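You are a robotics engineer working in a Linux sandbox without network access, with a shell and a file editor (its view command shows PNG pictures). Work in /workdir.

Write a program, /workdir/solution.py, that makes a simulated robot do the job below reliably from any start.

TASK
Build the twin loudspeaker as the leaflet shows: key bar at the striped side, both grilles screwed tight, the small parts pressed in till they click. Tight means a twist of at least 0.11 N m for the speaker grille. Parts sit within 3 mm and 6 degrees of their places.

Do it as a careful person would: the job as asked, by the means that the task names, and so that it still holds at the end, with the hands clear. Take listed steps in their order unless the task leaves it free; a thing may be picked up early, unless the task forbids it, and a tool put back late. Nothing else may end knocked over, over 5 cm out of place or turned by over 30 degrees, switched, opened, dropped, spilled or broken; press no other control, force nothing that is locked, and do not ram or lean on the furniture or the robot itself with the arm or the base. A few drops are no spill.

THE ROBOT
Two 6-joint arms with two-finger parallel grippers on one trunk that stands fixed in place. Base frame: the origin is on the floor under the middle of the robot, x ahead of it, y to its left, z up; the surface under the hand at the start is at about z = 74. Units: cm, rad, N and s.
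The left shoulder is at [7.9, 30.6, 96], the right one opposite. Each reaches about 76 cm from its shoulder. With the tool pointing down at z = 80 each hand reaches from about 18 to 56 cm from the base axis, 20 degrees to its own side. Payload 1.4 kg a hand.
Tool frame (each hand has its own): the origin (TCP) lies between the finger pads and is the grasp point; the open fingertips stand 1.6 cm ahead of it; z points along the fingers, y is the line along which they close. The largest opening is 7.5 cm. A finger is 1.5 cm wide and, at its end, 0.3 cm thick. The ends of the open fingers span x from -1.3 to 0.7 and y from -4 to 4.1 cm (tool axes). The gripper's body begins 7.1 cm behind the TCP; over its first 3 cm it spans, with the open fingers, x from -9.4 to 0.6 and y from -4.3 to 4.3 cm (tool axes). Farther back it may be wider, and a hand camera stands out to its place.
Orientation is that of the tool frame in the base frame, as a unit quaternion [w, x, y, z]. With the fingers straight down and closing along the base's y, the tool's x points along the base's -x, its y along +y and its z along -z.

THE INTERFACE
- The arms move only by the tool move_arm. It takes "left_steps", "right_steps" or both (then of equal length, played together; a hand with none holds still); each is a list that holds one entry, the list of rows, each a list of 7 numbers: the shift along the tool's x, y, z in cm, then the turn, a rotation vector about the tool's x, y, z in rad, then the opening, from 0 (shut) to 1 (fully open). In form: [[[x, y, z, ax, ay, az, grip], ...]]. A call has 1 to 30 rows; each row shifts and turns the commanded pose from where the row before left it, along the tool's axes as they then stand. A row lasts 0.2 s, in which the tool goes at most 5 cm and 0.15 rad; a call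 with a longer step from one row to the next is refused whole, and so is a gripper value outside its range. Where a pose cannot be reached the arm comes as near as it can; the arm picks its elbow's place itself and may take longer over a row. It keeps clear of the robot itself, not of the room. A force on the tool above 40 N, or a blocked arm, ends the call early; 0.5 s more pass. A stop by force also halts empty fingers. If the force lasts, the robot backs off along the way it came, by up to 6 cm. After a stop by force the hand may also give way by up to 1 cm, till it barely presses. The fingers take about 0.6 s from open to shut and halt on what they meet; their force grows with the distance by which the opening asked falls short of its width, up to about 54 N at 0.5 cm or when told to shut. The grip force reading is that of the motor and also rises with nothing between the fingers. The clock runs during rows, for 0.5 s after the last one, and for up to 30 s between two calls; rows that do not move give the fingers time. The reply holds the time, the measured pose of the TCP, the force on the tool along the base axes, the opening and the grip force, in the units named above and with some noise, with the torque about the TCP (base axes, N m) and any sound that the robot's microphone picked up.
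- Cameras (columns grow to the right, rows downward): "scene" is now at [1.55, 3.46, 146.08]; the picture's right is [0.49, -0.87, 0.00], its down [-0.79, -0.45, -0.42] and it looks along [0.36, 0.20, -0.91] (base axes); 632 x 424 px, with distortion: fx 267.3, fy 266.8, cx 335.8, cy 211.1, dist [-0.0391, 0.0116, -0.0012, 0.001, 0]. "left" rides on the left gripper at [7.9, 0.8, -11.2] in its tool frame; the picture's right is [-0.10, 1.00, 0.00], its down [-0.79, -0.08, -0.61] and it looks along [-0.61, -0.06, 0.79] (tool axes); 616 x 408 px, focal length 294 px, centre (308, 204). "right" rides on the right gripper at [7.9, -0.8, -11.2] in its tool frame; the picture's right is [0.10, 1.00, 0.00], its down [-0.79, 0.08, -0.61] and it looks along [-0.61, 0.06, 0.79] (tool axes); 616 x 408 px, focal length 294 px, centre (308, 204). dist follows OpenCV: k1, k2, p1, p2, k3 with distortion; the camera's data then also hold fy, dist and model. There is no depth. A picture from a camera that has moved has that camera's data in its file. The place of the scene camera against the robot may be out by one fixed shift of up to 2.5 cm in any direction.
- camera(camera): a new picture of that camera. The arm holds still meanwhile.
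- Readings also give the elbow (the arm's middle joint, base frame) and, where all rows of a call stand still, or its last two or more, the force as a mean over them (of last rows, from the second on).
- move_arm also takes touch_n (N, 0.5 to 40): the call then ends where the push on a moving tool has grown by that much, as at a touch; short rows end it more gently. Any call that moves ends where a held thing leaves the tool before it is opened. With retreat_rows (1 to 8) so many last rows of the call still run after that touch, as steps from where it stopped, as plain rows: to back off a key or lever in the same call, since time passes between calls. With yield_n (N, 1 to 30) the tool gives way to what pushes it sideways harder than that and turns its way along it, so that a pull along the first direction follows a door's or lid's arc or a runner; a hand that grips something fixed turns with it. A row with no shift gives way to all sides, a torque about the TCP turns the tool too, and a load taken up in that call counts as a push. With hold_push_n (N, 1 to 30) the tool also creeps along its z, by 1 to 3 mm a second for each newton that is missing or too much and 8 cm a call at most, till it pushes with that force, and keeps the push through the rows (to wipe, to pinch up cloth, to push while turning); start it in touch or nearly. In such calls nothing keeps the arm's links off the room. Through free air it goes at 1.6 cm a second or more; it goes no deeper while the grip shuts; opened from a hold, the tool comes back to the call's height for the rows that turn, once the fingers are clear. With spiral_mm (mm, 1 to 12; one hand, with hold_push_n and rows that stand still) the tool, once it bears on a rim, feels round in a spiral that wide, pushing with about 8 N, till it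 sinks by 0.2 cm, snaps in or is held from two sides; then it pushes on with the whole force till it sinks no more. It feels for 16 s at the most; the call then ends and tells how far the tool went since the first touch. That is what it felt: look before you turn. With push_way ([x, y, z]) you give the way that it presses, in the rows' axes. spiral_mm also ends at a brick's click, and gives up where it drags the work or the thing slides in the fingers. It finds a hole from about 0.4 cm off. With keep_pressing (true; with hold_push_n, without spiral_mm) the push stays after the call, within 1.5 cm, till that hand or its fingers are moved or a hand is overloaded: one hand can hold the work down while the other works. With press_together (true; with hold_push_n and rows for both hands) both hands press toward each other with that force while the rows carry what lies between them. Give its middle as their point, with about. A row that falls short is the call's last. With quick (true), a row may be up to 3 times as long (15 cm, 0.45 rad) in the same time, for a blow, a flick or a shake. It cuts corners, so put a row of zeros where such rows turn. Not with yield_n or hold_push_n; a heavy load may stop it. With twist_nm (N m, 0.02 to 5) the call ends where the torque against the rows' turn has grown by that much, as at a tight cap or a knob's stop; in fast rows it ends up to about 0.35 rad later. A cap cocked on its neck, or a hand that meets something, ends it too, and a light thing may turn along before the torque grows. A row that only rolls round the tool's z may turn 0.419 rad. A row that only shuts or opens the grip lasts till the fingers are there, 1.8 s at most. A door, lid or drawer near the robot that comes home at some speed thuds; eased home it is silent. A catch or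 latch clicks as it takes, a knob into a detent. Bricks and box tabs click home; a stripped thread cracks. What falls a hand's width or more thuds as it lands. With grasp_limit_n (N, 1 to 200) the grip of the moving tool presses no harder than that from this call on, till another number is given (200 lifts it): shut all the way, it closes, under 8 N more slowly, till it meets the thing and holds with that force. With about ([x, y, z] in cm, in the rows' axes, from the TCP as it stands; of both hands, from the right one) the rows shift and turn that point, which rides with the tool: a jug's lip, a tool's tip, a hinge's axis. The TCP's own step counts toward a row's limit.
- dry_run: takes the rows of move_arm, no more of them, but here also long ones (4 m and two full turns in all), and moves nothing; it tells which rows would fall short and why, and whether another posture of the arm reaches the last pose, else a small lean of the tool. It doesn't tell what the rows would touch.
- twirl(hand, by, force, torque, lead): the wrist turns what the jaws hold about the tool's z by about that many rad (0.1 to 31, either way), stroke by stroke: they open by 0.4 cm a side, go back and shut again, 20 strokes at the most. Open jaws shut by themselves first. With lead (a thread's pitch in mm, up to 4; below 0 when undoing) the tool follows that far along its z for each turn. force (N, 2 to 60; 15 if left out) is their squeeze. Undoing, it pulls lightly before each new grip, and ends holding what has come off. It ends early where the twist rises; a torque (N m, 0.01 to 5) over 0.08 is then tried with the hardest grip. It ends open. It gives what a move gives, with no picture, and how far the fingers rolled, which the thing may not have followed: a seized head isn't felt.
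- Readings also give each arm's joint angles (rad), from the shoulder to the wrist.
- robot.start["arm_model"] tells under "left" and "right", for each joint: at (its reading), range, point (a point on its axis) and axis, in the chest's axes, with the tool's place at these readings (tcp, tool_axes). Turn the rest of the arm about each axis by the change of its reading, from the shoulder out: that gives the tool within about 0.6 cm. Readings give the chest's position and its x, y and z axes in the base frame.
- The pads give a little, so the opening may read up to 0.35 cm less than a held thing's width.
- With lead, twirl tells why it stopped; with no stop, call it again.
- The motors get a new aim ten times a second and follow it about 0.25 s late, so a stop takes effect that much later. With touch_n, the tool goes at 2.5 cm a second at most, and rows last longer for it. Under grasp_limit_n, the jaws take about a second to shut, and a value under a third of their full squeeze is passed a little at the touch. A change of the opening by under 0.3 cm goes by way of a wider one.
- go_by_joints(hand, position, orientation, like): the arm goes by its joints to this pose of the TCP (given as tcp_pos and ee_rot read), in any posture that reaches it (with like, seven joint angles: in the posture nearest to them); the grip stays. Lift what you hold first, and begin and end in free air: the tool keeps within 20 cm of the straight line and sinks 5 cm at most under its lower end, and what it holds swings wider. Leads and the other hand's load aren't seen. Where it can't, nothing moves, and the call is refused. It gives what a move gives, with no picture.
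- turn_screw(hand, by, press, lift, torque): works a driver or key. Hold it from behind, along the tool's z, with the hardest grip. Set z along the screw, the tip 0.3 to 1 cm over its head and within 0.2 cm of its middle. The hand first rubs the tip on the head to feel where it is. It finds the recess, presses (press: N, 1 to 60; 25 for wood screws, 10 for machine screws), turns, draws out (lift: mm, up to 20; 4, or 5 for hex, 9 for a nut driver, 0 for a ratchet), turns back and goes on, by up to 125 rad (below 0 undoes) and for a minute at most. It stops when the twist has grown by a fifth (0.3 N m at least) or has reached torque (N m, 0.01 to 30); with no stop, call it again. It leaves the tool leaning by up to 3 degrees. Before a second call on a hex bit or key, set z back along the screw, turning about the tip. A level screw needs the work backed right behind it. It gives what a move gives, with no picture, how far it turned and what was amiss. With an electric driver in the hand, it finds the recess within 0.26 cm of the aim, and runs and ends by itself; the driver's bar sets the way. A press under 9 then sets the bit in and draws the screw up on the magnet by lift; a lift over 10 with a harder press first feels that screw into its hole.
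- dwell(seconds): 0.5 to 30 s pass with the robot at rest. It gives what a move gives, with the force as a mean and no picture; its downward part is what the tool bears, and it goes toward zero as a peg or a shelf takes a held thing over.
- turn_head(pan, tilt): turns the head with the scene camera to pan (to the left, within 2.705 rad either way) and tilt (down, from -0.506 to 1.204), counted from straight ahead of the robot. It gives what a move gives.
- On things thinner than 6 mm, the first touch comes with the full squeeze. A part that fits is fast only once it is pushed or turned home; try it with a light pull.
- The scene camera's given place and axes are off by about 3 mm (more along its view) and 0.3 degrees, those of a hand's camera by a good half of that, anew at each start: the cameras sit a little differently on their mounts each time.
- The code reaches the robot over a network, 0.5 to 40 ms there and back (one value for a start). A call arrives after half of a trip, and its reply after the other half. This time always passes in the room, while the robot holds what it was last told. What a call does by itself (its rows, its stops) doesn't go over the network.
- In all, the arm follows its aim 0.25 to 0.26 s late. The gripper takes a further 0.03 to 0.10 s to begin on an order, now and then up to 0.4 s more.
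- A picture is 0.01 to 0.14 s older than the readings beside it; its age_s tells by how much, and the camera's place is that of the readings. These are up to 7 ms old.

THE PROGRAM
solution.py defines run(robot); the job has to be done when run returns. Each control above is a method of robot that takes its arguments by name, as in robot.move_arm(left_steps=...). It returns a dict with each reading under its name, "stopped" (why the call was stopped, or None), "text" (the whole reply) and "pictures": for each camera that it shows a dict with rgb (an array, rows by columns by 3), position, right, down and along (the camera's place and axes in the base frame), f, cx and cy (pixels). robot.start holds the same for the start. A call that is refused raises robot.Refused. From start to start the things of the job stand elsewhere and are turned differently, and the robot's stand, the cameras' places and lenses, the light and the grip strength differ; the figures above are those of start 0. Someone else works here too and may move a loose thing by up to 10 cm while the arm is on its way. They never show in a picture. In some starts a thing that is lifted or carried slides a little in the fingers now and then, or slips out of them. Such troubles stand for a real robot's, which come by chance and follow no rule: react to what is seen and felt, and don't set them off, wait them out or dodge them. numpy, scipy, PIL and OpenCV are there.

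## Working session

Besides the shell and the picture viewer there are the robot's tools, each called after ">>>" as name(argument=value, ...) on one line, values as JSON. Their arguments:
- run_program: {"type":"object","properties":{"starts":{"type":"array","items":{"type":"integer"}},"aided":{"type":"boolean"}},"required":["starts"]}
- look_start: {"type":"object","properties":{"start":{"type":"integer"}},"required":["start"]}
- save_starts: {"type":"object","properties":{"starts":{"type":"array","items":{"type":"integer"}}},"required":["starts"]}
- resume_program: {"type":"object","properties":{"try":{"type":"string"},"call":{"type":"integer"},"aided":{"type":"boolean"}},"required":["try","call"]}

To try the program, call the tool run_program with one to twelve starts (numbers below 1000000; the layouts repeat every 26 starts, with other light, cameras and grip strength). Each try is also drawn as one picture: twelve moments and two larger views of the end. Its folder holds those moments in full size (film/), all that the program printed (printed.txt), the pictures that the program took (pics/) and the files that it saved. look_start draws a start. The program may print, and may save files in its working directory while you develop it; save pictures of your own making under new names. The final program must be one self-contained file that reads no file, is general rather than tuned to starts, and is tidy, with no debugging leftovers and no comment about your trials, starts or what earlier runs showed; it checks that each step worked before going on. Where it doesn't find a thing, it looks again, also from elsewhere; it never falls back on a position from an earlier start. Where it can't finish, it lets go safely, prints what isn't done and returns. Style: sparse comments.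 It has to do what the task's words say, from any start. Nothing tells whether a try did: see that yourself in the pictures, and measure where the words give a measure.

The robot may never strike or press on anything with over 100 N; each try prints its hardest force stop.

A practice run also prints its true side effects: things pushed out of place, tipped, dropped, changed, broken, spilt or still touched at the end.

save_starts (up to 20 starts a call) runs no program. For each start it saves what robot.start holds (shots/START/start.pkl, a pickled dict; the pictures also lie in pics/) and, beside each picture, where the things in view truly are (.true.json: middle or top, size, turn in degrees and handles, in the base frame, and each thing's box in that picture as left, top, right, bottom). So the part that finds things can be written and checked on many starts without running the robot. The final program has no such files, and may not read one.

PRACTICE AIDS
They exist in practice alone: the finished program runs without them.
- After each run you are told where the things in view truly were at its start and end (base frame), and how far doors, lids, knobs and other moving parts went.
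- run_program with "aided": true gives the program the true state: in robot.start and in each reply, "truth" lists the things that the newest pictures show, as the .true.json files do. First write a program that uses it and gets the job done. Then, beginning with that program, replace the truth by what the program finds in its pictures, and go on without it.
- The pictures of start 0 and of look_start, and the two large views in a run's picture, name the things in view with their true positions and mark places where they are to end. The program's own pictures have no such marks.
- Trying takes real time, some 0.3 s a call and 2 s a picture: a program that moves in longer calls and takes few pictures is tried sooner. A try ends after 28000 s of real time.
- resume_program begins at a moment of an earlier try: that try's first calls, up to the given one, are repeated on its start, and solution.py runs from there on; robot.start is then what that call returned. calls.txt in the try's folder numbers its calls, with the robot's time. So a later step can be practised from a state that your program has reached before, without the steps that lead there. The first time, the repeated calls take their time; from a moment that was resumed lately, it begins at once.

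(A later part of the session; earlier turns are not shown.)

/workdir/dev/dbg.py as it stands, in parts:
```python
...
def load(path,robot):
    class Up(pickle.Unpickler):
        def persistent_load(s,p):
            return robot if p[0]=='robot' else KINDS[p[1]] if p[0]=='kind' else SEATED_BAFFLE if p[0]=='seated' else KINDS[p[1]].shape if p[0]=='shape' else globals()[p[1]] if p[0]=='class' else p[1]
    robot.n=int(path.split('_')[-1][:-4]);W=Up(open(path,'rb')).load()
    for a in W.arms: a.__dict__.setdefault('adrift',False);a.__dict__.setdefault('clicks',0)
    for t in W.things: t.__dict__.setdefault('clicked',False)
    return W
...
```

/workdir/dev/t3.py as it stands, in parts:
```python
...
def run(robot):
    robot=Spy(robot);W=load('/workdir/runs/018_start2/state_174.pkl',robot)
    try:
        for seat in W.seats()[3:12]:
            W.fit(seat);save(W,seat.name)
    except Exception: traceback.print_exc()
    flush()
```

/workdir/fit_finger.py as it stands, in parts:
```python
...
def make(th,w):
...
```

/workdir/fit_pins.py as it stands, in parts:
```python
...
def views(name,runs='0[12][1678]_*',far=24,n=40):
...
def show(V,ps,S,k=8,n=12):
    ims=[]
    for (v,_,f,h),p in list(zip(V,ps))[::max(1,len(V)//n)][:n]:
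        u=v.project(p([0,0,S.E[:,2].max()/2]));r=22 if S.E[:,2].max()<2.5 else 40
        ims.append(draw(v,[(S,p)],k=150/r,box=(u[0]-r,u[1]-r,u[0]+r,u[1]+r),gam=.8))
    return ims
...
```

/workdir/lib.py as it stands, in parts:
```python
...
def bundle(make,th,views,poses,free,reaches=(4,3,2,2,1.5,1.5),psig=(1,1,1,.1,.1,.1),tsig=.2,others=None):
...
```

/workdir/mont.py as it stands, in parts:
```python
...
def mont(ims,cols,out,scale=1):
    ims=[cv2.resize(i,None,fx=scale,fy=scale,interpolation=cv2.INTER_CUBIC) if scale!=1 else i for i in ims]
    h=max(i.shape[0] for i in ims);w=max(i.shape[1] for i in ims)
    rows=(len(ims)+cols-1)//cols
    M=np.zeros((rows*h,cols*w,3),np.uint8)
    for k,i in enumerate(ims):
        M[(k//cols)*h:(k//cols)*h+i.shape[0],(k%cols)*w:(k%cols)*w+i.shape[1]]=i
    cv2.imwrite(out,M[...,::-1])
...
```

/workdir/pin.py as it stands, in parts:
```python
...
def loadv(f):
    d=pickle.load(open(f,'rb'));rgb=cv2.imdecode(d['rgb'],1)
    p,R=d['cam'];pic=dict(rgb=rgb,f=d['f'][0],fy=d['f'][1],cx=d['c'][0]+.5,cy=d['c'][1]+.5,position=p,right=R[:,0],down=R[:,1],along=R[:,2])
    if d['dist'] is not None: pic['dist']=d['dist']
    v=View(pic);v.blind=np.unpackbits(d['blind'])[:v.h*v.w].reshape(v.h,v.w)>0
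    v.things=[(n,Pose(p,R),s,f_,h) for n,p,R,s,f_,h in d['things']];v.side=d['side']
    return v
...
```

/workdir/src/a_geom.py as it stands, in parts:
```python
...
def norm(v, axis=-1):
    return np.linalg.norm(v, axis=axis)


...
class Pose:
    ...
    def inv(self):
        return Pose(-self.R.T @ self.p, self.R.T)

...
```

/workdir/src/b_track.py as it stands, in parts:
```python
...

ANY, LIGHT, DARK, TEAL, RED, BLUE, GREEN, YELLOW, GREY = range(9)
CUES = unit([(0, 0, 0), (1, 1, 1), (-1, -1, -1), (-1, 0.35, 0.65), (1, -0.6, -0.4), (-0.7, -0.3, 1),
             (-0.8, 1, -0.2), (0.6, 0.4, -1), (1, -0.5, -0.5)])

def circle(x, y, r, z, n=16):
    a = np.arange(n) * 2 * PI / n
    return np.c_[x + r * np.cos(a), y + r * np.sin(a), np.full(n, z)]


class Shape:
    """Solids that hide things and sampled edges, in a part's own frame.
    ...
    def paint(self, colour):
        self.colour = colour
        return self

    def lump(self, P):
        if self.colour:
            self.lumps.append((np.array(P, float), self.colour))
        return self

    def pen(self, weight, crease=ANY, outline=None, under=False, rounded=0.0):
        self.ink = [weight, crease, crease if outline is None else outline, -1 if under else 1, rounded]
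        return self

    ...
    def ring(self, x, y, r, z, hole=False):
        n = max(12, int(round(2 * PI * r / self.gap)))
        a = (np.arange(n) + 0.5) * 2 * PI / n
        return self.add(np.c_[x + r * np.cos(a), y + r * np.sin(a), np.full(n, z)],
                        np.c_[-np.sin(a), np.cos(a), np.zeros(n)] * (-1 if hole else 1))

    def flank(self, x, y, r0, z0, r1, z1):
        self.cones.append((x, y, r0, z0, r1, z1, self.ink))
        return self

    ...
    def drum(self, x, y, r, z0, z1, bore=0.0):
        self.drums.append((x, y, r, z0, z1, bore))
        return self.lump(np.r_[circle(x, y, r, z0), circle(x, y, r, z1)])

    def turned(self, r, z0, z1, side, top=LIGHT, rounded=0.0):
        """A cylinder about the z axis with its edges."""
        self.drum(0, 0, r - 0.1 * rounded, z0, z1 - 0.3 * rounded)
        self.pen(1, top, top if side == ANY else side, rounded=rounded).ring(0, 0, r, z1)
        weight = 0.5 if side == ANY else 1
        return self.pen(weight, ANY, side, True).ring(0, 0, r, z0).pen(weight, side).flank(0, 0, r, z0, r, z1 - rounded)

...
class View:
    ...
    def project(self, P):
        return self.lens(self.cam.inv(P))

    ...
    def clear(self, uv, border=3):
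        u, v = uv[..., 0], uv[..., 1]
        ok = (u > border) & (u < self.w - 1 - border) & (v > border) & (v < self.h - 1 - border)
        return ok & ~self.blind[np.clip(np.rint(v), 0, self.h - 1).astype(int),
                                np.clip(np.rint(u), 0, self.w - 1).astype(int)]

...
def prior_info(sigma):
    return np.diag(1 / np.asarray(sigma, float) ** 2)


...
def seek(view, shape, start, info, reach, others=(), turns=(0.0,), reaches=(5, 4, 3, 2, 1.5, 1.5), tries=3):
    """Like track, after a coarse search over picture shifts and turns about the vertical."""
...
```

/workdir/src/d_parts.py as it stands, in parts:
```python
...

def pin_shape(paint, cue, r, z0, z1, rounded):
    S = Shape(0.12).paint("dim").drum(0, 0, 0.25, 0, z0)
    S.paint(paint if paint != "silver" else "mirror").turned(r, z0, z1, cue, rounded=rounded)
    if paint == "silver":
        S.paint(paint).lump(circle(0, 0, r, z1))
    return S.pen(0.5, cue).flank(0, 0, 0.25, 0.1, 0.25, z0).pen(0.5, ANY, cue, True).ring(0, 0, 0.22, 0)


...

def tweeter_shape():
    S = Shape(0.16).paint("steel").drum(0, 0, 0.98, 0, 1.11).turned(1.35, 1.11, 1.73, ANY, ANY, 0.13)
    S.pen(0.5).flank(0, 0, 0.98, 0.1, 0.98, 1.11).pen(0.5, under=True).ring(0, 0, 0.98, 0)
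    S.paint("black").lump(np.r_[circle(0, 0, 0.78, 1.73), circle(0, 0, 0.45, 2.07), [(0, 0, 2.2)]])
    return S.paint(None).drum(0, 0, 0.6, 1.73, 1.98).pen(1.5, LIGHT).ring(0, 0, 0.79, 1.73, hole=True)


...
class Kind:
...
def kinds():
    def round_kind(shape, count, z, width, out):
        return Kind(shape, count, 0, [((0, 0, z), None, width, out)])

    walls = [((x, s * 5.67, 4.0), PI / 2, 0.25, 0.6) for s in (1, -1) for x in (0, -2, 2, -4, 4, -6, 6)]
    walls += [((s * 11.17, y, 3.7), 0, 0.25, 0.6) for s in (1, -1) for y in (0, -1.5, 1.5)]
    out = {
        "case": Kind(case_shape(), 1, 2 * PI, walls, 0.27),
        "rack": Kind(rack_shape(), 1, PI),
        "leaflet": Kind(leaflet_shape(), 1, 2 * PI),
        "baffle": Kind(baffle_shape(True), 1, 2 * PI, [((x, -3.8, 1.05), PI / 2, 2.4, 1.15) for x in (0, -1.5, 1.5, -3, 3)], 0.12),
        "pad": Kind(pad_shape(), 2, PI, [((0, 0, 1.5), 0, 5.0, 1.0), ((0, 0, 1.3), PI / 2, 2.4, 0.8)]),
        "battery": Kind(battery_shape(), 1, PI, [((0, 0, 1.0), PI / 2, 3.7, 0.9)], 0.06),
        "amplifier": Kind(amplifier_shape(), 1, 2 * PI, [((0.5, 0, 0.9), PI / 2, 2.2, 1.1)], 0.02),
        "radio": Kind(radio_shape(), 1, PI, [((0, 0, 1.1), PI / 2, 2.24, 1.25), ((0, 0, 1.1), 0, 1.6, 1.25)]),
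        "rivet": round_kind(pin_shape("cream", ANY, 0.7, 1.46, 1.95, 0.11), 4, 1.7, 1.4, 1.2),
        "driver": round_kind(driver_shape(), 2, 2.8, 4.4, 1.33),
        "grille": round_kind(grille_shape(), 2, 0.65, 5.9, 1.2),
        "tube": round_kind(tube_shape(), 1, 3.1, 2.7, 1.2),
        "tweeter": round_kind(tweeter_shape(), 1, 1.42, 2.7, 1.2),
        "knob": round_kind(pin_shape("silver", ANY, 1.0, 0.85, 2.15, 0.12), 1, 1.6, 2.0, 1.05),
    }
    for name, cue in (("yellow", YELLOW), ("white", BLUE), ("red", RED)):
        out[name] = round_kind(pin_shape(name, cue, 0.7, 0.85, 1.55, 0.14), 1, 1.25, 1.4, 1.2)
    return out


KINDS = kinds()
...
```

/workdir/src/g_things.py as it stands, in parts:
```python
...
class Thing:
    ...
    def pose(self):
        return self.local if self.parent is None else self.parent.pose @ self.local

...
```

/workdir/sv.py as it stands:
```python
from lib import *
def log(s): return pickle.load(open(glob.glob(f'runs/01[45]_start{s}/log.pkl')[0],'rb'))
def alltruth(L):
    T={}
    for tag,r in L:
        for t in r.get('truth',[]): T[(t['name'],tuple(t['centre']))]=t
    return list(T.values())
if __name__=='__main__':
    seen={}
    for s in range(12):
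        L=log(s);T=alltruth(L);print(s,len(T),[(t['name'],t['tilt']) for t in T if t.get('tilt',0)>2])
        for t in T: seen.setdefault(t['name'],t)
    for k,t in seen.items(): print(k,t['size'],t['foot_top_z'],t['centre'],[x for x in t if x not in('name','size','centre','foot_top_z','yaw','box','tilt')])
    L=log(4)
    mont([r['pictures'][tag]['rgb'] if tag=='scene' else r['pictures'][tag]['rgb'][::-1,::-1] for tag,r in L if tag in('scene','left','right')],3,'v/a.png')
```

View /workdir/start0/pics/000_scene.png

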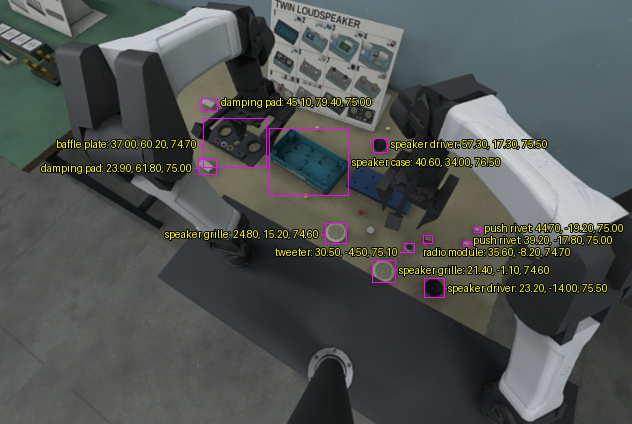

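```bash
cd /workdir; ls runs; ls runs/021_start2 | head -30; ls v | head -50; cat pin.py side.py mont.py truths.py; cat shots/0/pics/000_scene.true.json 2>/dev/null | head -c 3000; ls shots shots/0
```

```text
002_start1
004_start16
005_start0
006_start0
007_start19
008_start20
008_start25
009_start0
010_start0
011_start0
012_start1
013_start2
013_start8
014_start0
014_start1
014_start10
014_start11
014_start2
014_start3
014_start4
014_start5
014_start6
014_start7
014_start8
014_start9
015_start2
015_start4
016_start1
016_start2
016_start3
016_start8
017_start2
018_start2
019_start2
020_start2
021_start2
calls.txt
film
film.png
o0176.jpg
o0179.jpg
o0184.jpg
o0188.jpg
o0195.jpg
o0197.jpg
o0202.jpg
o0206.jpg
o0213.jpg
o0221.jpg
o0224.jpg
o0229.jpg
o0233.jpg
o0243.jpg
o0252.jpg
o0262.jpg
o0272.jpg
o0281.jpg
o0296.jpg
o0302.jpg
o0305.jpg
o0309.jpg
o0314.jpg
o0321.jpg
o0323.jpg
o0327.jpg
o0331.jpg
a.png
b.png
c.png
d.png
k_red.png
k_tube.png
k_tweeter.png
k_white.png
k_yellow.png
scenes0.png
scenes1.png
scenes2.png
from lib import *
import os
def loadv(f):
    d=pickle.load(open(f,'rb'));rgb=cv2.imdecode(d['rgb'],1)
    p,R=d['cam'];pic=dict(rgb=rgb,f=d['f'][0],fy=d['f'][1],cx=d['c'][0]+.5,cy=d['c'][1]+.5,position=p,right=R[:,0],down=R[:,1],along=R[:,2])
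    if d['dist'] is not None: pic['dist']=d['dist']
    v=View(pic);v.blind=np.unpackbits(d['blind'])[:v.h*v.w].reshape(v.h,v.w)>0
    v.things=[(n,Pose(p,R),s,f_,h) for n,p,R,s,f_,h in d['things']];v.side=d['side']
    return v
if __name__=='__main__':
  ims=[];c=[]
  for f in sorted(glob.glob('runs/01[678]_start*/v*.pkl')):
    d=pickle.load(open(f,'rb'))
    cs=[t for t in d['things'] if t[0]=='case' and t[3]]
    if not cs: continue
    case=Pose(cs[0][1],cs[0][2]);eye=case.inv(d['cam'][0])
    for a,b in ((1,1),(-1,-1),(1,-1),(-1,1)):
        P=np.array([4.8+a*2.7,-1.4+b*1.7,1.0])
        if not case_shape.__call__ : pass
        if KINDS['case'].shape.hides(P[None],eye)[0]: continue
        e=eye-P
        c.append((norm(e)/max(np.hypot(e[0],e[1])/norm(e),.1),f,a,b,case,P))
  c.sort(key=lambda x:x[0]);cnt={}
  for s,f,a,b,case,P in c:
    if cnt.get((a,b),0)>=(9 if a==b else 3): continue
    v=loadv(f);uv=v.project(case(P))
    if not v.clear(uv,25): continue
    cnt[(a,b)]=cnt.get((a,b),0)+1
    k=7;h=18
    # image with up = case z
    Q=case(P);r=unit(np.cross(UP,v.cam.p-Q));xs=np.arange(-1.2,1.2,1/100);zs=np.arange(2.6,-.2,-1/100)
    X,Z=np.meshgrid(xs,zs);W=Q+X[...,None]*r+(Z[...,None]-1.0)*UP
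    im=cv2.remap((255*(np.clip(v.rgb*1.8,0,255)/255.)**.8).astype(np.uint8),v.project(W).astype(np.float32),None,cv2.INTER_CUBIC)
    for z in np.arange(0,2.6,.5):
        y=int((2.6-z)*100);cv2.line(im,(0,y),(20,y),(255,255,0),1);cv2.circle(im,(120,y),1,(255,0,0),-1);cv2.putText(im,'%.1f'%z,(22,y+4),0,.35,(255,255,0),1)
    e=v.cam.p-Q
    cv2.putText(im,'%d,%d %s el%.0f'%(a,b,f[5:8]+f[-8:-4],np.degrees(np.arcsin(e[2]/norm(e)))),(60,14),0,.42,(255,255,0),1);ims.append(im)
    if len(ims)>=24: break
  mont(ims,6,'v/a.png')
# rectified side views of a kind: side.py name runs-glob [held]
from pin import *
name=sys.argv[1];held=len(sys.argv)>3;c=[]
for f in sorted(glob.glob('runs/%s/v*.pkl'%sys.argv[2])):
    d=pickle.load(open(f,'rb'))
    for t in d['things']:
        if t[0]==name and t[3] and not t[4] and t[5]==held:
            e=d['cam'][0]-t[1];c.append((norm(e)/max(np.hypot(e[0],e[1])/norm(e),.1),f,Pose(t[1],t[2])))
c.sort(key=lambda x:x[0]);ims=[];seen=[]
K=KINDS[name];R=K.radius*1.15;top=K.hull[:,2].max();k=130/R
for s,f,pose in c:
    v=loadv(f);uv=v.project(pose(K.centre))
    if not v.clear(uv,15): continue
    if sum(norm(pose.p-p)<1.5 and norm(v.cam.p-e)<3 for p,e in seen)>=1: continue
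    seen.append((pose.p,v.cam.p))
    r=unit(np.cross(pose.R[:,2],v.cam.p-pose.p));xs=np.arange(-R,R,1/k);zs=np.arange(top/2+1.4*R,top/2-1.4*R,-1/k)
    X,Z=np.meshgrid(xs,zs);W=pose.p+X[...,None]*r+Z[...,None]*pose.R[:,2]
    im=cv2.remap(v.rgb,v.project(W).astype(np.float32),None,cv2.INTER_CUBIC).astype(float)
    im=(255*np.clip(im/np.percentile(im,99.5),0,1)**.9).astype(np.uint8);im2=im.copy()
    P=pose(v.outline(K.shape,pose)[0]);n=np.cross(r,pose.R[:,2]);D=P-v.cam.p;Q=v.cam.p+D*(((pose.p-v.cam.p)@n)/(D@n))[:,None]-pose.p
    for x,z in zip(Q@r,Q@pose.R[:,2]): cv2.circle(im,(int((x+R)*k),int((zs[0]-z)*k)),1,(255,0,0),-1)
    for z in np.arange(0,top+.6,.5):
        y=int((zs[0]-z)*k);cv2.line(im,(0,y),(10,y),(255,255,0),1)
    e=v.cam.p-pose.p
    cv2.putText(im,'%s el%.0f'%(f[5:8]+f[-8:-4],np.degrees(np.arcsin(e[2]/norm(e)))),(5,14),0,.42,(255,255,0),1);ims.append(im)
    if len(ims)>=int(os.environ.get("N",14)): break
mont(ims,7,'v/a.png')
import pickle,numpy as np,cv2,sys
def mont(ims,cols,out,scale=1):
    ims=[cv2.resize(i,None,fx=scale,fy=scale,interpolation=cv2.INTER_CUBIC) if scale!=1 else i for i in ims]
    h=max(i.shape[0] for i in ims);w=max(i.shape[1] for i in ims)
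    rows=(len(ims)+cols-1)//cols
    M=np.zeros((rows*h,cols*w,3),np.uint8)
    for k,i in enumerate(ims):
        M[(k//cols)*h:(k//cols)*h+i.shape[0],(k%cols)*w:(k%cols)*w+i.shape[1]]=i
    cv2.imwrite(out,M[...,::-1])
if __name__=='__main__':
    for g in range(3):
        ims=[]
        for s in range(g*9,min(26,g*9+9)):
            try: d=pickle.load(open(f'shots/{s}/start.pkl','rb'))
            except: continue
            im=d['pictures']['scene']['rgb'].copy()
            cv2.putText(im,str(s),(5,25),0,1,(255,255,0),2)
            ims.append(im)
        mont(ims,3,f'v/scenes{g}.png')
import json,numpy as np
def truth(s,d=None):
    out=[]
    for cam in ('scene','left','right'):
        for t in json.load(open(f'shots/{s}/pics/000_{cam}.true.json'))['things']:
            if not any(o['name']==t['name'] and o['centre']==t['centre'] for o in out): out.append(t)
    return out
if __name__=='__main__':
  for s in range(26):
    T=truth(s)
    far=sorted([(round(min(np.hypot(t['centre'][0]-6,t['centre'][1]-y) for y in (30,-30))),t['name'].split()[-1]) for t in T])[::-1][:3]
    c=[t for t in T if t['name']=='speaker case']
    print(s,len(T),c and (c[0]['centre'][:2],c[0]['yaw']),[(t['name'],t['tilt'],t['centre'][2]) for t in T if t.get('tilt',0)>2 ],far)
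  print(set(t['name'] for s in range(26) for t in truth(s)))
{"time_s": 0.0, "things": [{"name": "speaker case", "centre": [40.6, 34.0, 76.5], "size": [22.6, 11.6, 5.0], "yaw": -96.0, "tilt": 0, "foot_top_z": [74.0, 79.0], "box": [269, 128, 348, 195]}, {"name": "battery pack", "centre": [52.7, 60.6, 74.9], "size": [7.0, 3.7, 1.8], "yaw": -41.0, "tilt": 0, "foot_top_z": [74.0, 75.8]}, {"name": "damping pad", "centre": [45.1, 79.4, 75.0], "size": [5.0, 2.4, 2.0], "yaw": 91.0, "tilt": 0, "foot_top_z": [74.0, 76.0], "box": [201, 98, 217, 111]}, {"name": "damping pad", "centre": [23.9, 61.8, 75.0], "size": [5.0, 2.4, 2.0], "yaw": 82.0, "tilt": 0, "foot_top_z": [74.0, 76.0], "box": [198, 159, 216, 174]}, {"name": "baffle plate", "centre": [37.0, 60.2, 74.7], "size": [21.9, 10.9, 1.4], "yaw": -93.0, "tilt": 0, "foot_top_z": [74.0, 75.4], "box": [203, 118, 266, 167]}, {"name": "speaker driver", "centre": [23.2, -14.0, 75.5], "size": [4.4, 4.4, 3.0], "yaw": 56.0, "tilt": 0, "foot_top_z": [74.0, 77.0], "box": [424, 278, 444, 297]}, {"name": "speaker driver", "centre": [57.3, 17.3, 75.5], "size": [4.4, 4.4, 3.0], "yaw": 113.0, "tilt": 0, "foot_top_z": [74.0, 77.0], "box": [373, 138, 387, 152]}, {"name": "radio module", "centre": [35.6, -8.2, 74.7], "size": [1.8, 2.6, 1.4], "yaw": -161.0, "tilt": 0, "foot_top_z": [74.0, 75.4], "box": [423, 235, 432, 243]}, {"name": "push rivet", "centre": [39.2, -17.8, 75.0], "size": [1.4, 1.4, 2.0], "yaw": -170.0, "tilt": 0, "foot_top_z": [74.0, 75.9], "box": [463, 241, 469, 246]}, {"name": "push rivet", "centre": [44.7, -19.2, 75.0], "size": [1.4, 1.4, 2.0], "yaw": -59.0, "tilt": 0, "foot_top_z": [74.0, 75.9], "box": [474, 227, 480, 232]}, {"name": "push rivet", "centre": [54.2, 38.9, 75.0], "size": [1.4, 1.4, 2.0], "yaw": -178.0, "tilt": 0, "foot_top_z":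 [74.0, 75.9]}, {"name": "speaker grille", "centre": [24.8, 15.2, 74.6], "size": [5.9, 5.9, 1.2], "yaw": 76.0, "tilt": 0, "foot_top_z": [74.0, 75.1], "box": [325, 223, 346, 243]}, {"name": "speaker grille", "centre": [21.4, -1.1, 74.6], "size": [5.9, 5.9, 1.2], "yaw": 123.0, "tilt": 0, "foot_top_z": [74.0, 75.1], "box": [372, 260, 395, 282]}, {"name": "tweeter", "centre": [30.5, -4.5, 75.1], "size": [2.7, 2.7, 2.2], "yaw": -110.0, "tilt": 0, "foot_top_z": [74.0, 76.2], "box": [404, 243, 414, 252]}, {"name": "bass tube", "centre": [61.5, 2.6, 75.7], "size": [2.7, 2.7, 3.4], "yaw": 39.0, "tilt": 0, "foot_top_z": [74.0, 77.4]}, {"name": "red button", "centre": [33.6, 11.8, 74.8], "size": [1.4, 1.4, 1.6], "yaw": -48.0, "tilt": 0, "foot_top_z": [74.0, 75.5]}]}shots:
0
1
10
11
12
13
14
15
16
17
18
19
2
20
21
22
23
24
25
3
4
5
6
7
8
9

shots/0:
pics
start.pkl
```

```bash
cd /workdir; python - <<'E'
import re
p='src/b_track.py';s=open(p).read()
s=s.replace("ANY, LIGHT, DARK, TEAL, RED, BLUE, GREEN, YELLOW, GREY = range(9)","ANY, LIGHT, DARK, TEAL, RED, BLUE, GREEN, YELLOW, GREY, ORANGE = range(10)")
s=s.replace("(0.6, 0.4, -1), (1, -0.5, -0.5)])","(0.6, 0.4, -1), (1, -0.5, -0.5), (0.7, -0.1, -0.7)])")
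open(p,'w').write(s)
p='src/d_parts.py';s=open(p).read()
a=s.index("def pin_shape");b=s.index("def tweeter_shape")
s=s[:a]+'''def pin_shape(paint, cue, r, z0, z1, bevel):
    """A round head on a pointed stem."""
    S = Shape(0.12).paint("dim").lump(np.r_[circle(0, 0, 0.25, 0), circle(0, 0, 0.25, z0)])
    S.paint("mirror" if paint == "silver" else paint).drum(0, 0, r - 0.015, z0, z1 - bevel)
    S.paint(paint).drum(0, 0, r - bevel, z1 - bevel, z1 - 0.01).paint(None).drum(0, 0, 0.225, 0.32, z0)
    S.pen(1, ANY, cue, rounded=1.55 * bevel).ring(0, 0, r, z1).pen(0.4).ring(0, 0, r - bevel, z1)
    S.pen(0.5, LIGHT, cue).ring(0, 0, r, z1 - bevel)
    S.pen(1, ANY, cue, True, 0.03).ring(0, 0, r, z0).pen(1, cue).flank(0, 0, r, z0, r, z1 - 0.13)
    S.flank(0, 0, 0.248, 0.3, 0.248, z0).flank(0, 0, 0.1, 0.06, 0.248, 0.3)
    return S.pen(1, ANY, cue, True, 0.09).ring(0, 0, 0.11, 0)


def tube_shape():
    S = Shape(0.16).paint("orange").drum(0, 0, 0.98, 0, 2.8).turned(1.35, 2.8, 3.4, ORANGE, rounded=0.12)
    S.pen(1, ORANGE).flank(0, 0, 0.98, 0.1, 0.98, 2.8).pen(1, ANY, ORANGE, True).ring(0, 0, 0.98, 0)
    return S.pen(1, LIGHT).ring(0, 0, 0.825, 3.4, hole=True)


'''+s[b:]
s=s.replace('round_kind(pin_shape("cream", ANY, 0.7, 1.46, 1.95, 0.11), 4, 1.7, 1.4, 1.2)','round_kind(pin_shape("cream", ANY, 0.695, 1.35, 1.97, 0.14), 4, 1.65, 1.4, 1.2)')
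s=s.replace('pin_shape("silver", ANY, 1.0, 0.85, 2.15, 0.12)','pin_shape("silver", ANY, 1.0, 0.85, 2.15, 0.1)')
s=s.replace('round_kind(pin_shape(name, cue, 0.7, 0.85, 1.55, 0.14), 1, 1.25, 1.4, 1.2)','round_kind(pin_shape(name, cue, 0.685, 0.8, 1.56, 0.08), 1, 1.22, 1.4, 1.2)')
open(p,'w').write(s)
E
cat > fit_pins2.py <<'E'
from fit_pins import *
ims=[]
for name in ('rivet','red','yellow','white','tube','knob'):
    V=views(name,runs='0[12][16789]_*');S=KINDS[name].shape
    if not V: print(name,'none');continue
    I=prior_info([.15,.15,.06,.01,.01,.002])
    F=[seek(v,S,p,I,6,reaches=(2,2,1.5,1.5)) for v,p,f,h in V]
    print(name,len(V),np.array([f.match for f in F]));print('  dz',np.array([f.pose.p[2]-p.p[2] for f,(v,p,_,h) in zip(F,V)])*10)
    ims+=show(V,[f.pose for f in F],S,n=6 if name=='rivet' else 3)
mont(ims,6,'v/a.png')
E
python fit_pins2.py
```

```text
rivet 38 [0.72 0.71 0.13 0.71 0.13 0.7  0.61 0.57 0.6  0.6  0.72 0.68 0.62 0.72 0.68 0.62 0.63 0.67 0.68 0.61 0.62 0.63 0.65 0.63 0.73 0.73 0.71 0.17 0.71 0.65 0.61 0.63 0.71
 0.72 0.71 0.63 0.6  0.56]
  dz [ 0.68  0.47  0.65 -0.28 -0.15 -0.59  0.72  0.76  0.83  0.67  0.48  0.53  0.69  0.91  0.76  0.6   0.27  0.3   0.22  0.34  0.53  0.08  0.67  0.34  0.39  0.47  0.47  0.06
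 -0.13  0.08 -0.1  -0.26  0.32  0.34  0.09  0.03  0.05 -0.14]
red 4 [0.68 0.65 0.7  0.69]
  dz [1.08 0.78 0.15 0.13]
yellow 4 [0.73 0.68 0.73 0.7 ]
  dz [-0.61 -0.12 -0.36 -0.12]
white none
tube 1 [0.74]
  dz [-0.8]
knob none
```

View /workdir/v/a.png

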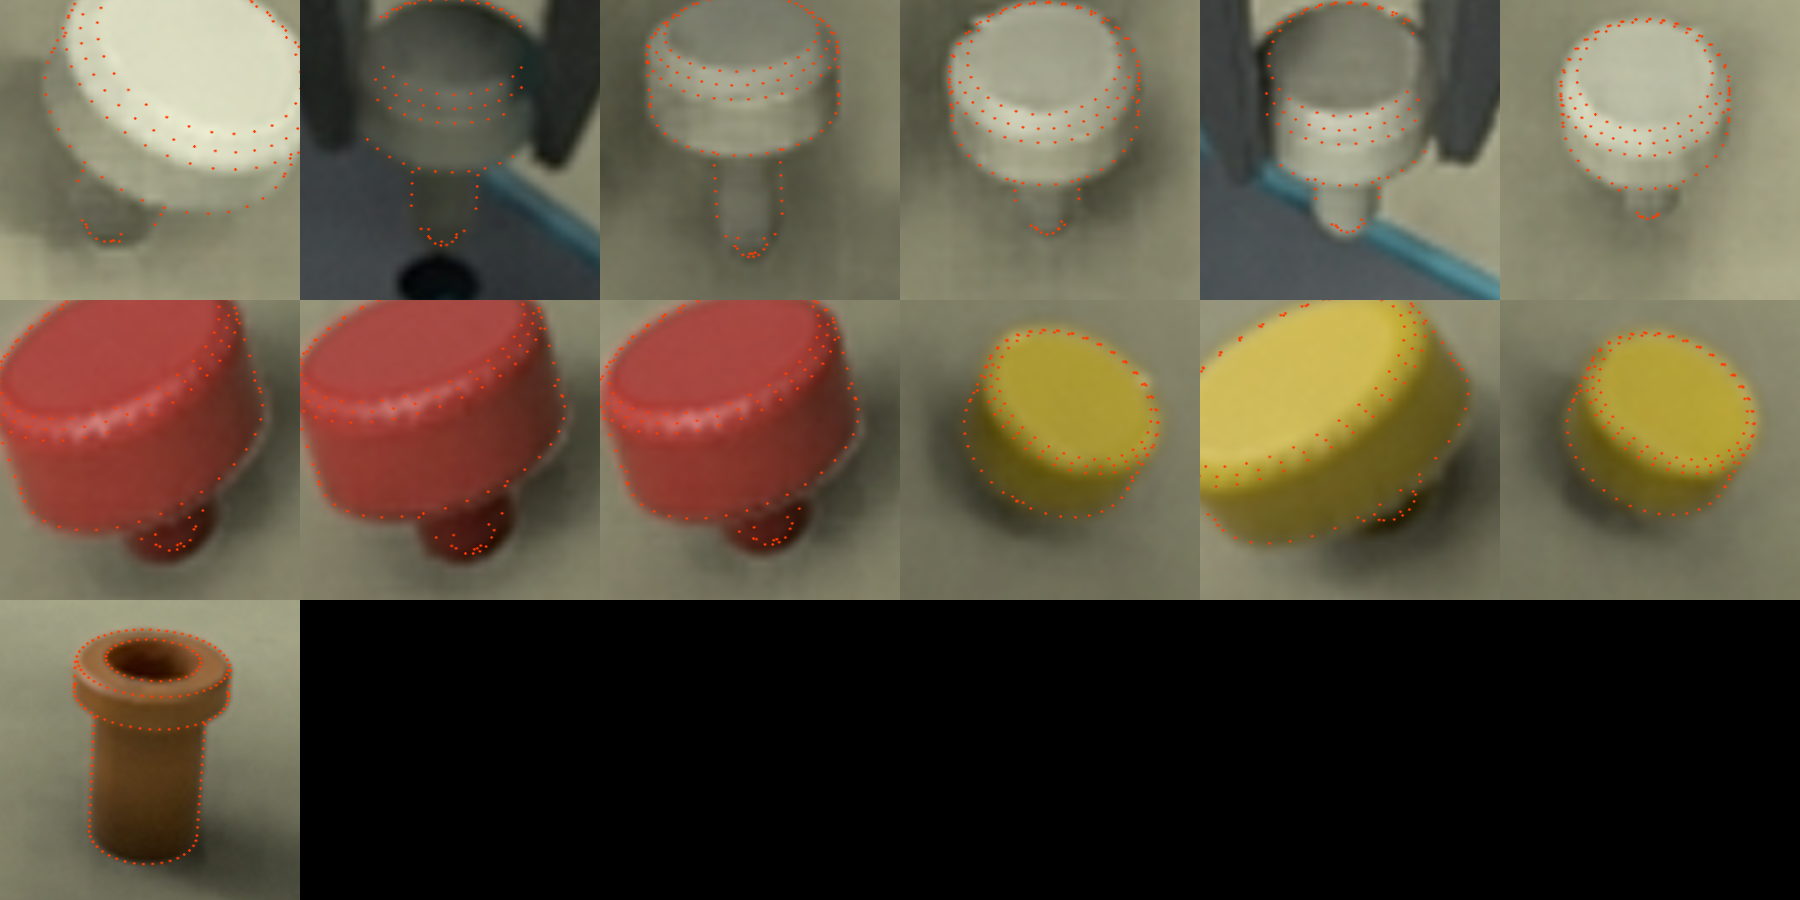

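```bash
cd /workdir; cat > fit_pins3.py <<'E'
from fit_pins import *
def pin2(cue,r,z0,z1,bevel,rt,zt=0.,rs=.248):
    S = Shape(0.12).drum(0, 0, r - 0.015, z0, z1 - bevel).drum(0, 0, r - bevel, z1 - bevel, z1 - 0.01).drum(0, 0, 0.22, 0.25, z0)
    S.pen(1, ANY, cue, rounded=1.55 * bevel).ring(0, 0, r, z1).pen(0.4).ring(0, 0, r - bevel, z1)
    S.pen(0.5, LIGHT, cue).ring(0, 0, r, z1 - bevel)
    S.pen(1, ANY, cue, True, 0.03).ring(0, 0, r, z0).pen(1, cue).flank(0, 0, r, z0, r, z1 - 0.13)
    S.flank(0, 0, rs, 0.2, rs, z0)
    S.gap=.07;S.pen(1.5, ANY, cue, True, rt).ring(0, 0, rs, zt);S.gap=.12
    return S
ims=[]
for name,cue,th in (('rivet',ANY,dict(r=.695,z0=1.35,z1=1.97,bevel=.14)),('red',RED,dict(r=.685,z0=.8,z1=1.56,bevel=.08)),('yellow',YELLOW,dict(r=.685,z0=.8,z1=1.56,bevel=.08))):
    V=views(name,runs='0[12][16789]_*');th=dict(rt=.15,zt=0.,rs=.248,**th);make=lambda **k:pin2(cue,**k)
    I=prior_info([.15,.15,.06,.01,.01,.002]);S=make(**th)
    F=[seek(v,S,p,I,6,reaches=(2,2,1.5,1.5)) for v,p,f,h in V]
    keep=[i for i,f in enumerate(F) if f.match>.35];V=[V[i] for i in keep]
    th,ps=bundle(make,th,[d[0] for d in V],[F[i].pose for i in keep],['z0','z1','rt','rs'],reaches=(2,2,1.5,1.5,1.5),psig=(.2,.2,.05,.004,.004,.002),tsig=.1)
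    ims+=show(V,ps,make(**th),n=6 if name=='rivet' else 3)
mont(ims,6,'v/a.png',.8)
E
python fit_pins3.py
```

```text
match [0.75 0.72 0.74 0.71 0.65 0.58 0.61 0.61 0.68 0.65 0.65 0.77 0.75 0.68 0.69 0.7  0.68 0.68 0.64 0.61 0.69 0.66 0.78 0.76 0.77 0.63 0.65 0.64 0.65 0.77 0.76 0.73 0.68
 0.67 0.56]
z0=1.356(0.005), z1=1.982(0.004), rt=0.249(0.005), rs=0.246(0.002)
match [0.76 0.72 0.76 0.76]
z0=0.778(0.023), z1=1.565(0.021), rt=0.194(0.041), rs=0.267(0.007)
match [0.7  0.72 0.75 0.73]
z0=0.769(0.037), z1=1.518(0.033), rt=0.151(0.068), rs=0.253(0.021)
```

View /workdir/v/a.png

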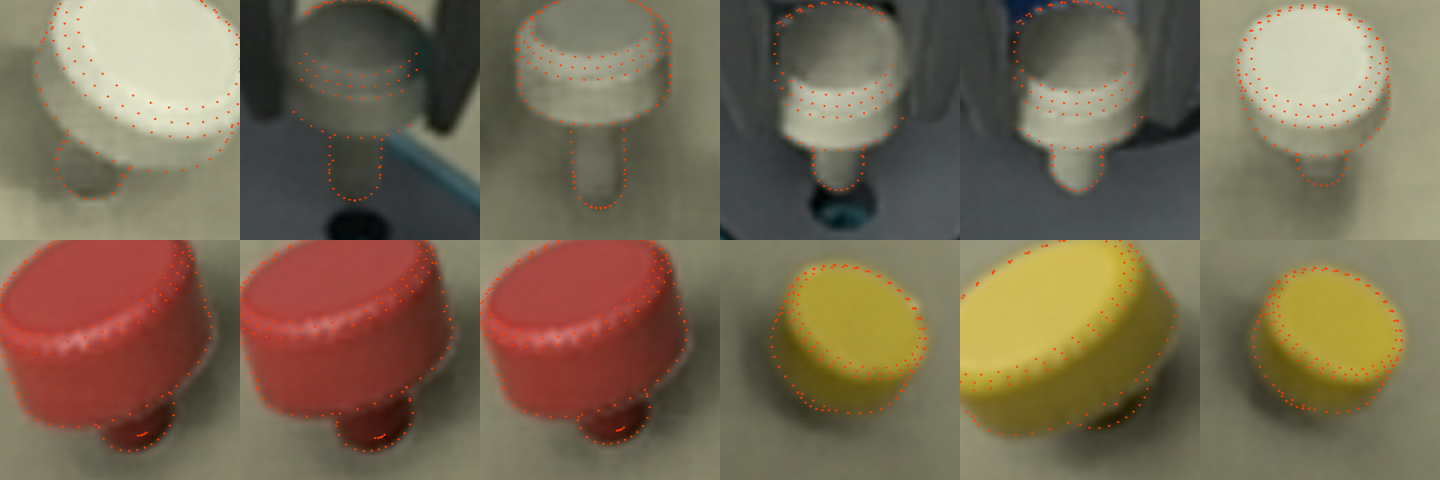

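```bash
cd /workdir; python - <<'E'
p='src/d_parts.py';s=open(p).read()
a=s.index("def pin_shape");b=s.index("def tube_shape")
s=s[:a]+'''def pin_shape(paint, cue, r, z0, z1, bevel):
    """A round head on a stem with a ball end."""
    S = Shape(0.12).paint("dim").lump(np.r_[circle(0, 0, 0.25, 0), circle(0, 0, 0.25, z0)])
    S.paint("mirror" if paint == "silver" else paint).drum(0, 0, r - 0.015, z0, z1 - bevel)
    S.paint(paint).drum(0, 0, r - bevel, z1 - bevel, z1 - 0.01)
    S.paint(None).drum(0, 0, 0.22, 0.2, z0).drum(0, 0, 0.14, 0.07, 0.2)
    S.pen(1, ANY, cue, rounded=1.55 * bevel).ring(0, 0, r, z1).pen(0.4).ring(0, 0, r - bevel, z1)
    S.pen(0.5, LIGHT, cue).ring(0, 0, r, z1 - bevel)
    S.pen(1, ANY, cue, True, 0.03).ring(0, 0, r, z0).pen(1, cue).flank(0, 0, r, z0, r, z1 - 0.13)
    return S.flank(0, 0, 0.25, 0.2, 0.25, z0).pen(2, ANY, cue, True, 0.24).ring(0, 0, 0.25, 0)


'''+s[b:]
s=s.replace('pin_shape("cream", ANY, 0.695, 1.35, 1.97, 0.14)','pin_shape("cream", ANY, 0.695, 1.355, 1.98, 0.14)')
s=s.replace('pin_shape(name, cue, 0.685, 0.8, 1.56, 0.08)','pin_shape(name, cue, 0.685, 0.77, 1.55, 0.08)')
open(p,'w').write(s)
E
cat > kn.py <<'E'
from pin import *
import collections
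for name in ('knob','white'):
  c=collections.defaultdict(list)
  for f in sorted(glob.glob('runs/*/v*.pkl')):
    d=pickle.load(open(f,'rb'))
    for t in d['things']:
        if t[0]==name: c[(f.split('/')[1],tuple(np.round(t[1][:2]/2).astype(int)*2),t[3])].append(int(f[-8:-4]))
  for k,v in c.items(): print(name,k[0],[int(x) for x in k[1]],k[2],v[0],v[-1])
E
python kn.py; cat f2.py; for d in runs/01[3-6]*; do echo $d $(ls $d/v*.pkl 2>/dev/null | wc -l); done
```

```text
knob 016_start1 [68, -40] False 7 17
knob 016_start1 [68, -38] False 21 21
knob 016_start1 [66, -38] False 23 42
knob 016_start2 [64, -8] False 6 20
knob 016_start2 [62, -6] False 22 39
knob 016_start2 [62, -8] False 25 37
knob 016_start3 [50, -26] False 6 40
knob 016_start3 [52, -26] False 12 22
knob 016_start8 [44, -38] False 6 50
knob 016_start8 [44, -40] False 8 45
white 016_start1 [40, -2] False 7 17
white 016_start1 [38, -2] False 21 37
white 016_start1 [38, -2] True 39 52
white 016_start2 [62, -40] False 6 22
white 016_start2 [60, -40] False 25 49
white 016_start3 [46, -22] False 6 40
white 016_start3 [48, -22] False 12 22
white 016_start8 [32, -38] False 6 50
white 016_start8 [30, -38] False 45 56
from sv import *
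from col2 import NAME
class Fake:
    def __init__(s,L): s.start=L[0][1]
def scene(s,k=2):
    L=log(s);W=Sight(Fake(L));r=[r for tag,r in L if tag=='scene'][k]
    for a in W.arms: a.note(L[2][1])
    v=W.head.view(r['pictures']['scene']);W.find_table(v);W.find_leaflet(v);W.find_large(v)
    G=W.find_small(v,W.things,200,False)
    return L,W,v,G
def outl(im,v,name,pose,k):
    m=silhouette(v,KINDS[name],pose);m=cv2.resize(m.astype(np.uint8),None,fx=k,fy=k,interpolation=cv2.INTER_NEAREST)
    cv2.drawContours(im,cv2.findContours(m,0,1)[0],-1,(255,0,255),1);u=v.project(pose.p)*k
    cv2.putText(im,name[:4],(int(u[0])+4,int(u[1])+12),0,.4,(255,255,0),1)
if __name__=='__main__':
  ims=[]
  for s in map(int,sys.argv[1:]):
    t0=time.time();L,W,v,G=scene(s);T=alltruth(L);out=[]
    for t in T:
        c=[(norm(p.p[:2]-t['centre'][:2]),n,p) for n,p in [(g.name,g.pose) for g in G]+[(g.name,g.pose) for g in W.things]]
        d,n,p=min(c,key=lambda c:c[0]);per=KINDS[n].period
        if d>2.6 or n!=NAME[t['name']] or per and abs(wrap(p.yaw-np.radians(t['yaw']),per))>.2: out.append((NAME[t['name']],n,round(d,1),per and round(np.degrees(wrap(p.yaw-np.radians(t['yaw']),per)))))
    import collections;cn=collections.Counter([g.name for g in G]+[t.name for t in W.things])
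    print(s,'%.1fs'%(time.time()-t0),{k:cn[k]-K.count for k,K in KINDS.items() if cn[k]!=K.count},out,W.table.min(0),W.table.max(0))
    im=cv2.resize(v.rgb,None,fx=2,fy=2,interpolation=cv2.INTER_CUBIC)
    for g in G+W.things: outl(im,v,g.name,g.pose,2)
    ims.append(im[40:680,150:1100])
  mont(ims[:4],2,'v/a.png')
runs/013_start2 0
runs/013_start8 0
runs/014_start0 0
runs/014_start1 0
runs/014_start10 0
runs/014_start11 0
runs/014_start2 0
runs/014_start3 0
runs/014_start4 0
runs/014_start5 0
runs/014_start6 0
runs/014_start7 0
runs/014_start8 0
runs/014_start9 0
runs/015_start2 0
runs/015_start4 0
runs/016_start1 23
runs/016_start2 27
runs/016_start3 18
runs/016_start8 28
```

```bash
cd /workdir; cat > crops.py <<'E'
# crops.py run x y [n]: close crops of a spot
from pin import *
def crops(run,x,y,n=6,r=2.6,z=75):
    c=[]
    for f in sorted(glob.glob('runs/%s/v*.pkl'%run)):
        d=pickle.load(open(f,'rb'));c.append((norm(d['cam'][0]-[x,y,z]),f))
    out=[]
    for dist,f in sorted(c):
        v=loadv(f);P=np.array([x,y,z]);u=v.project(P)
        if v.cam.inv(P)[2]<3 or not v.clear(u,8): continue
        h=r*v.f[0]/v.cam.inv(P)[2];k=150/h
        M=np.array([[k,0,150-k*u[0]],[0,k,150-k*u[1]]]);im=cv2.warpAffine(v.rgb,M,(300,300),flags=cv2.INTER_CUBIC)[::-1,::-1].copy()
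        cv2.putText(im,'%s %s d%.0f'%(run[-2:],f[-8:-4],dist),(3,14),0,.5,(255,255,0),1);out.append(im)
        if len(out)>=n: break
    return out+[np.zeros((300,300,3),np.uint8)]*(n-len(out))
if __name__=='__main__':
    a=sys.argv[1:];ims=[]
    for i in range(0,len(a),3): ims+=crops(a[i],float(a[i+1]),float(a[i+2]),int(os.environ.get('N',3)))
    mont(ims,6,'v/a.png')
E
python crops.py 016_start1 66.5 -38.5 016_start2 62 -7 016_start3 51 -26 016_start8 44 -39 016_start1 38.5 -2 016_start2 60.5 -40 016_start3 47 -22 016_start8 31 -38
```

```text
(no output)
```

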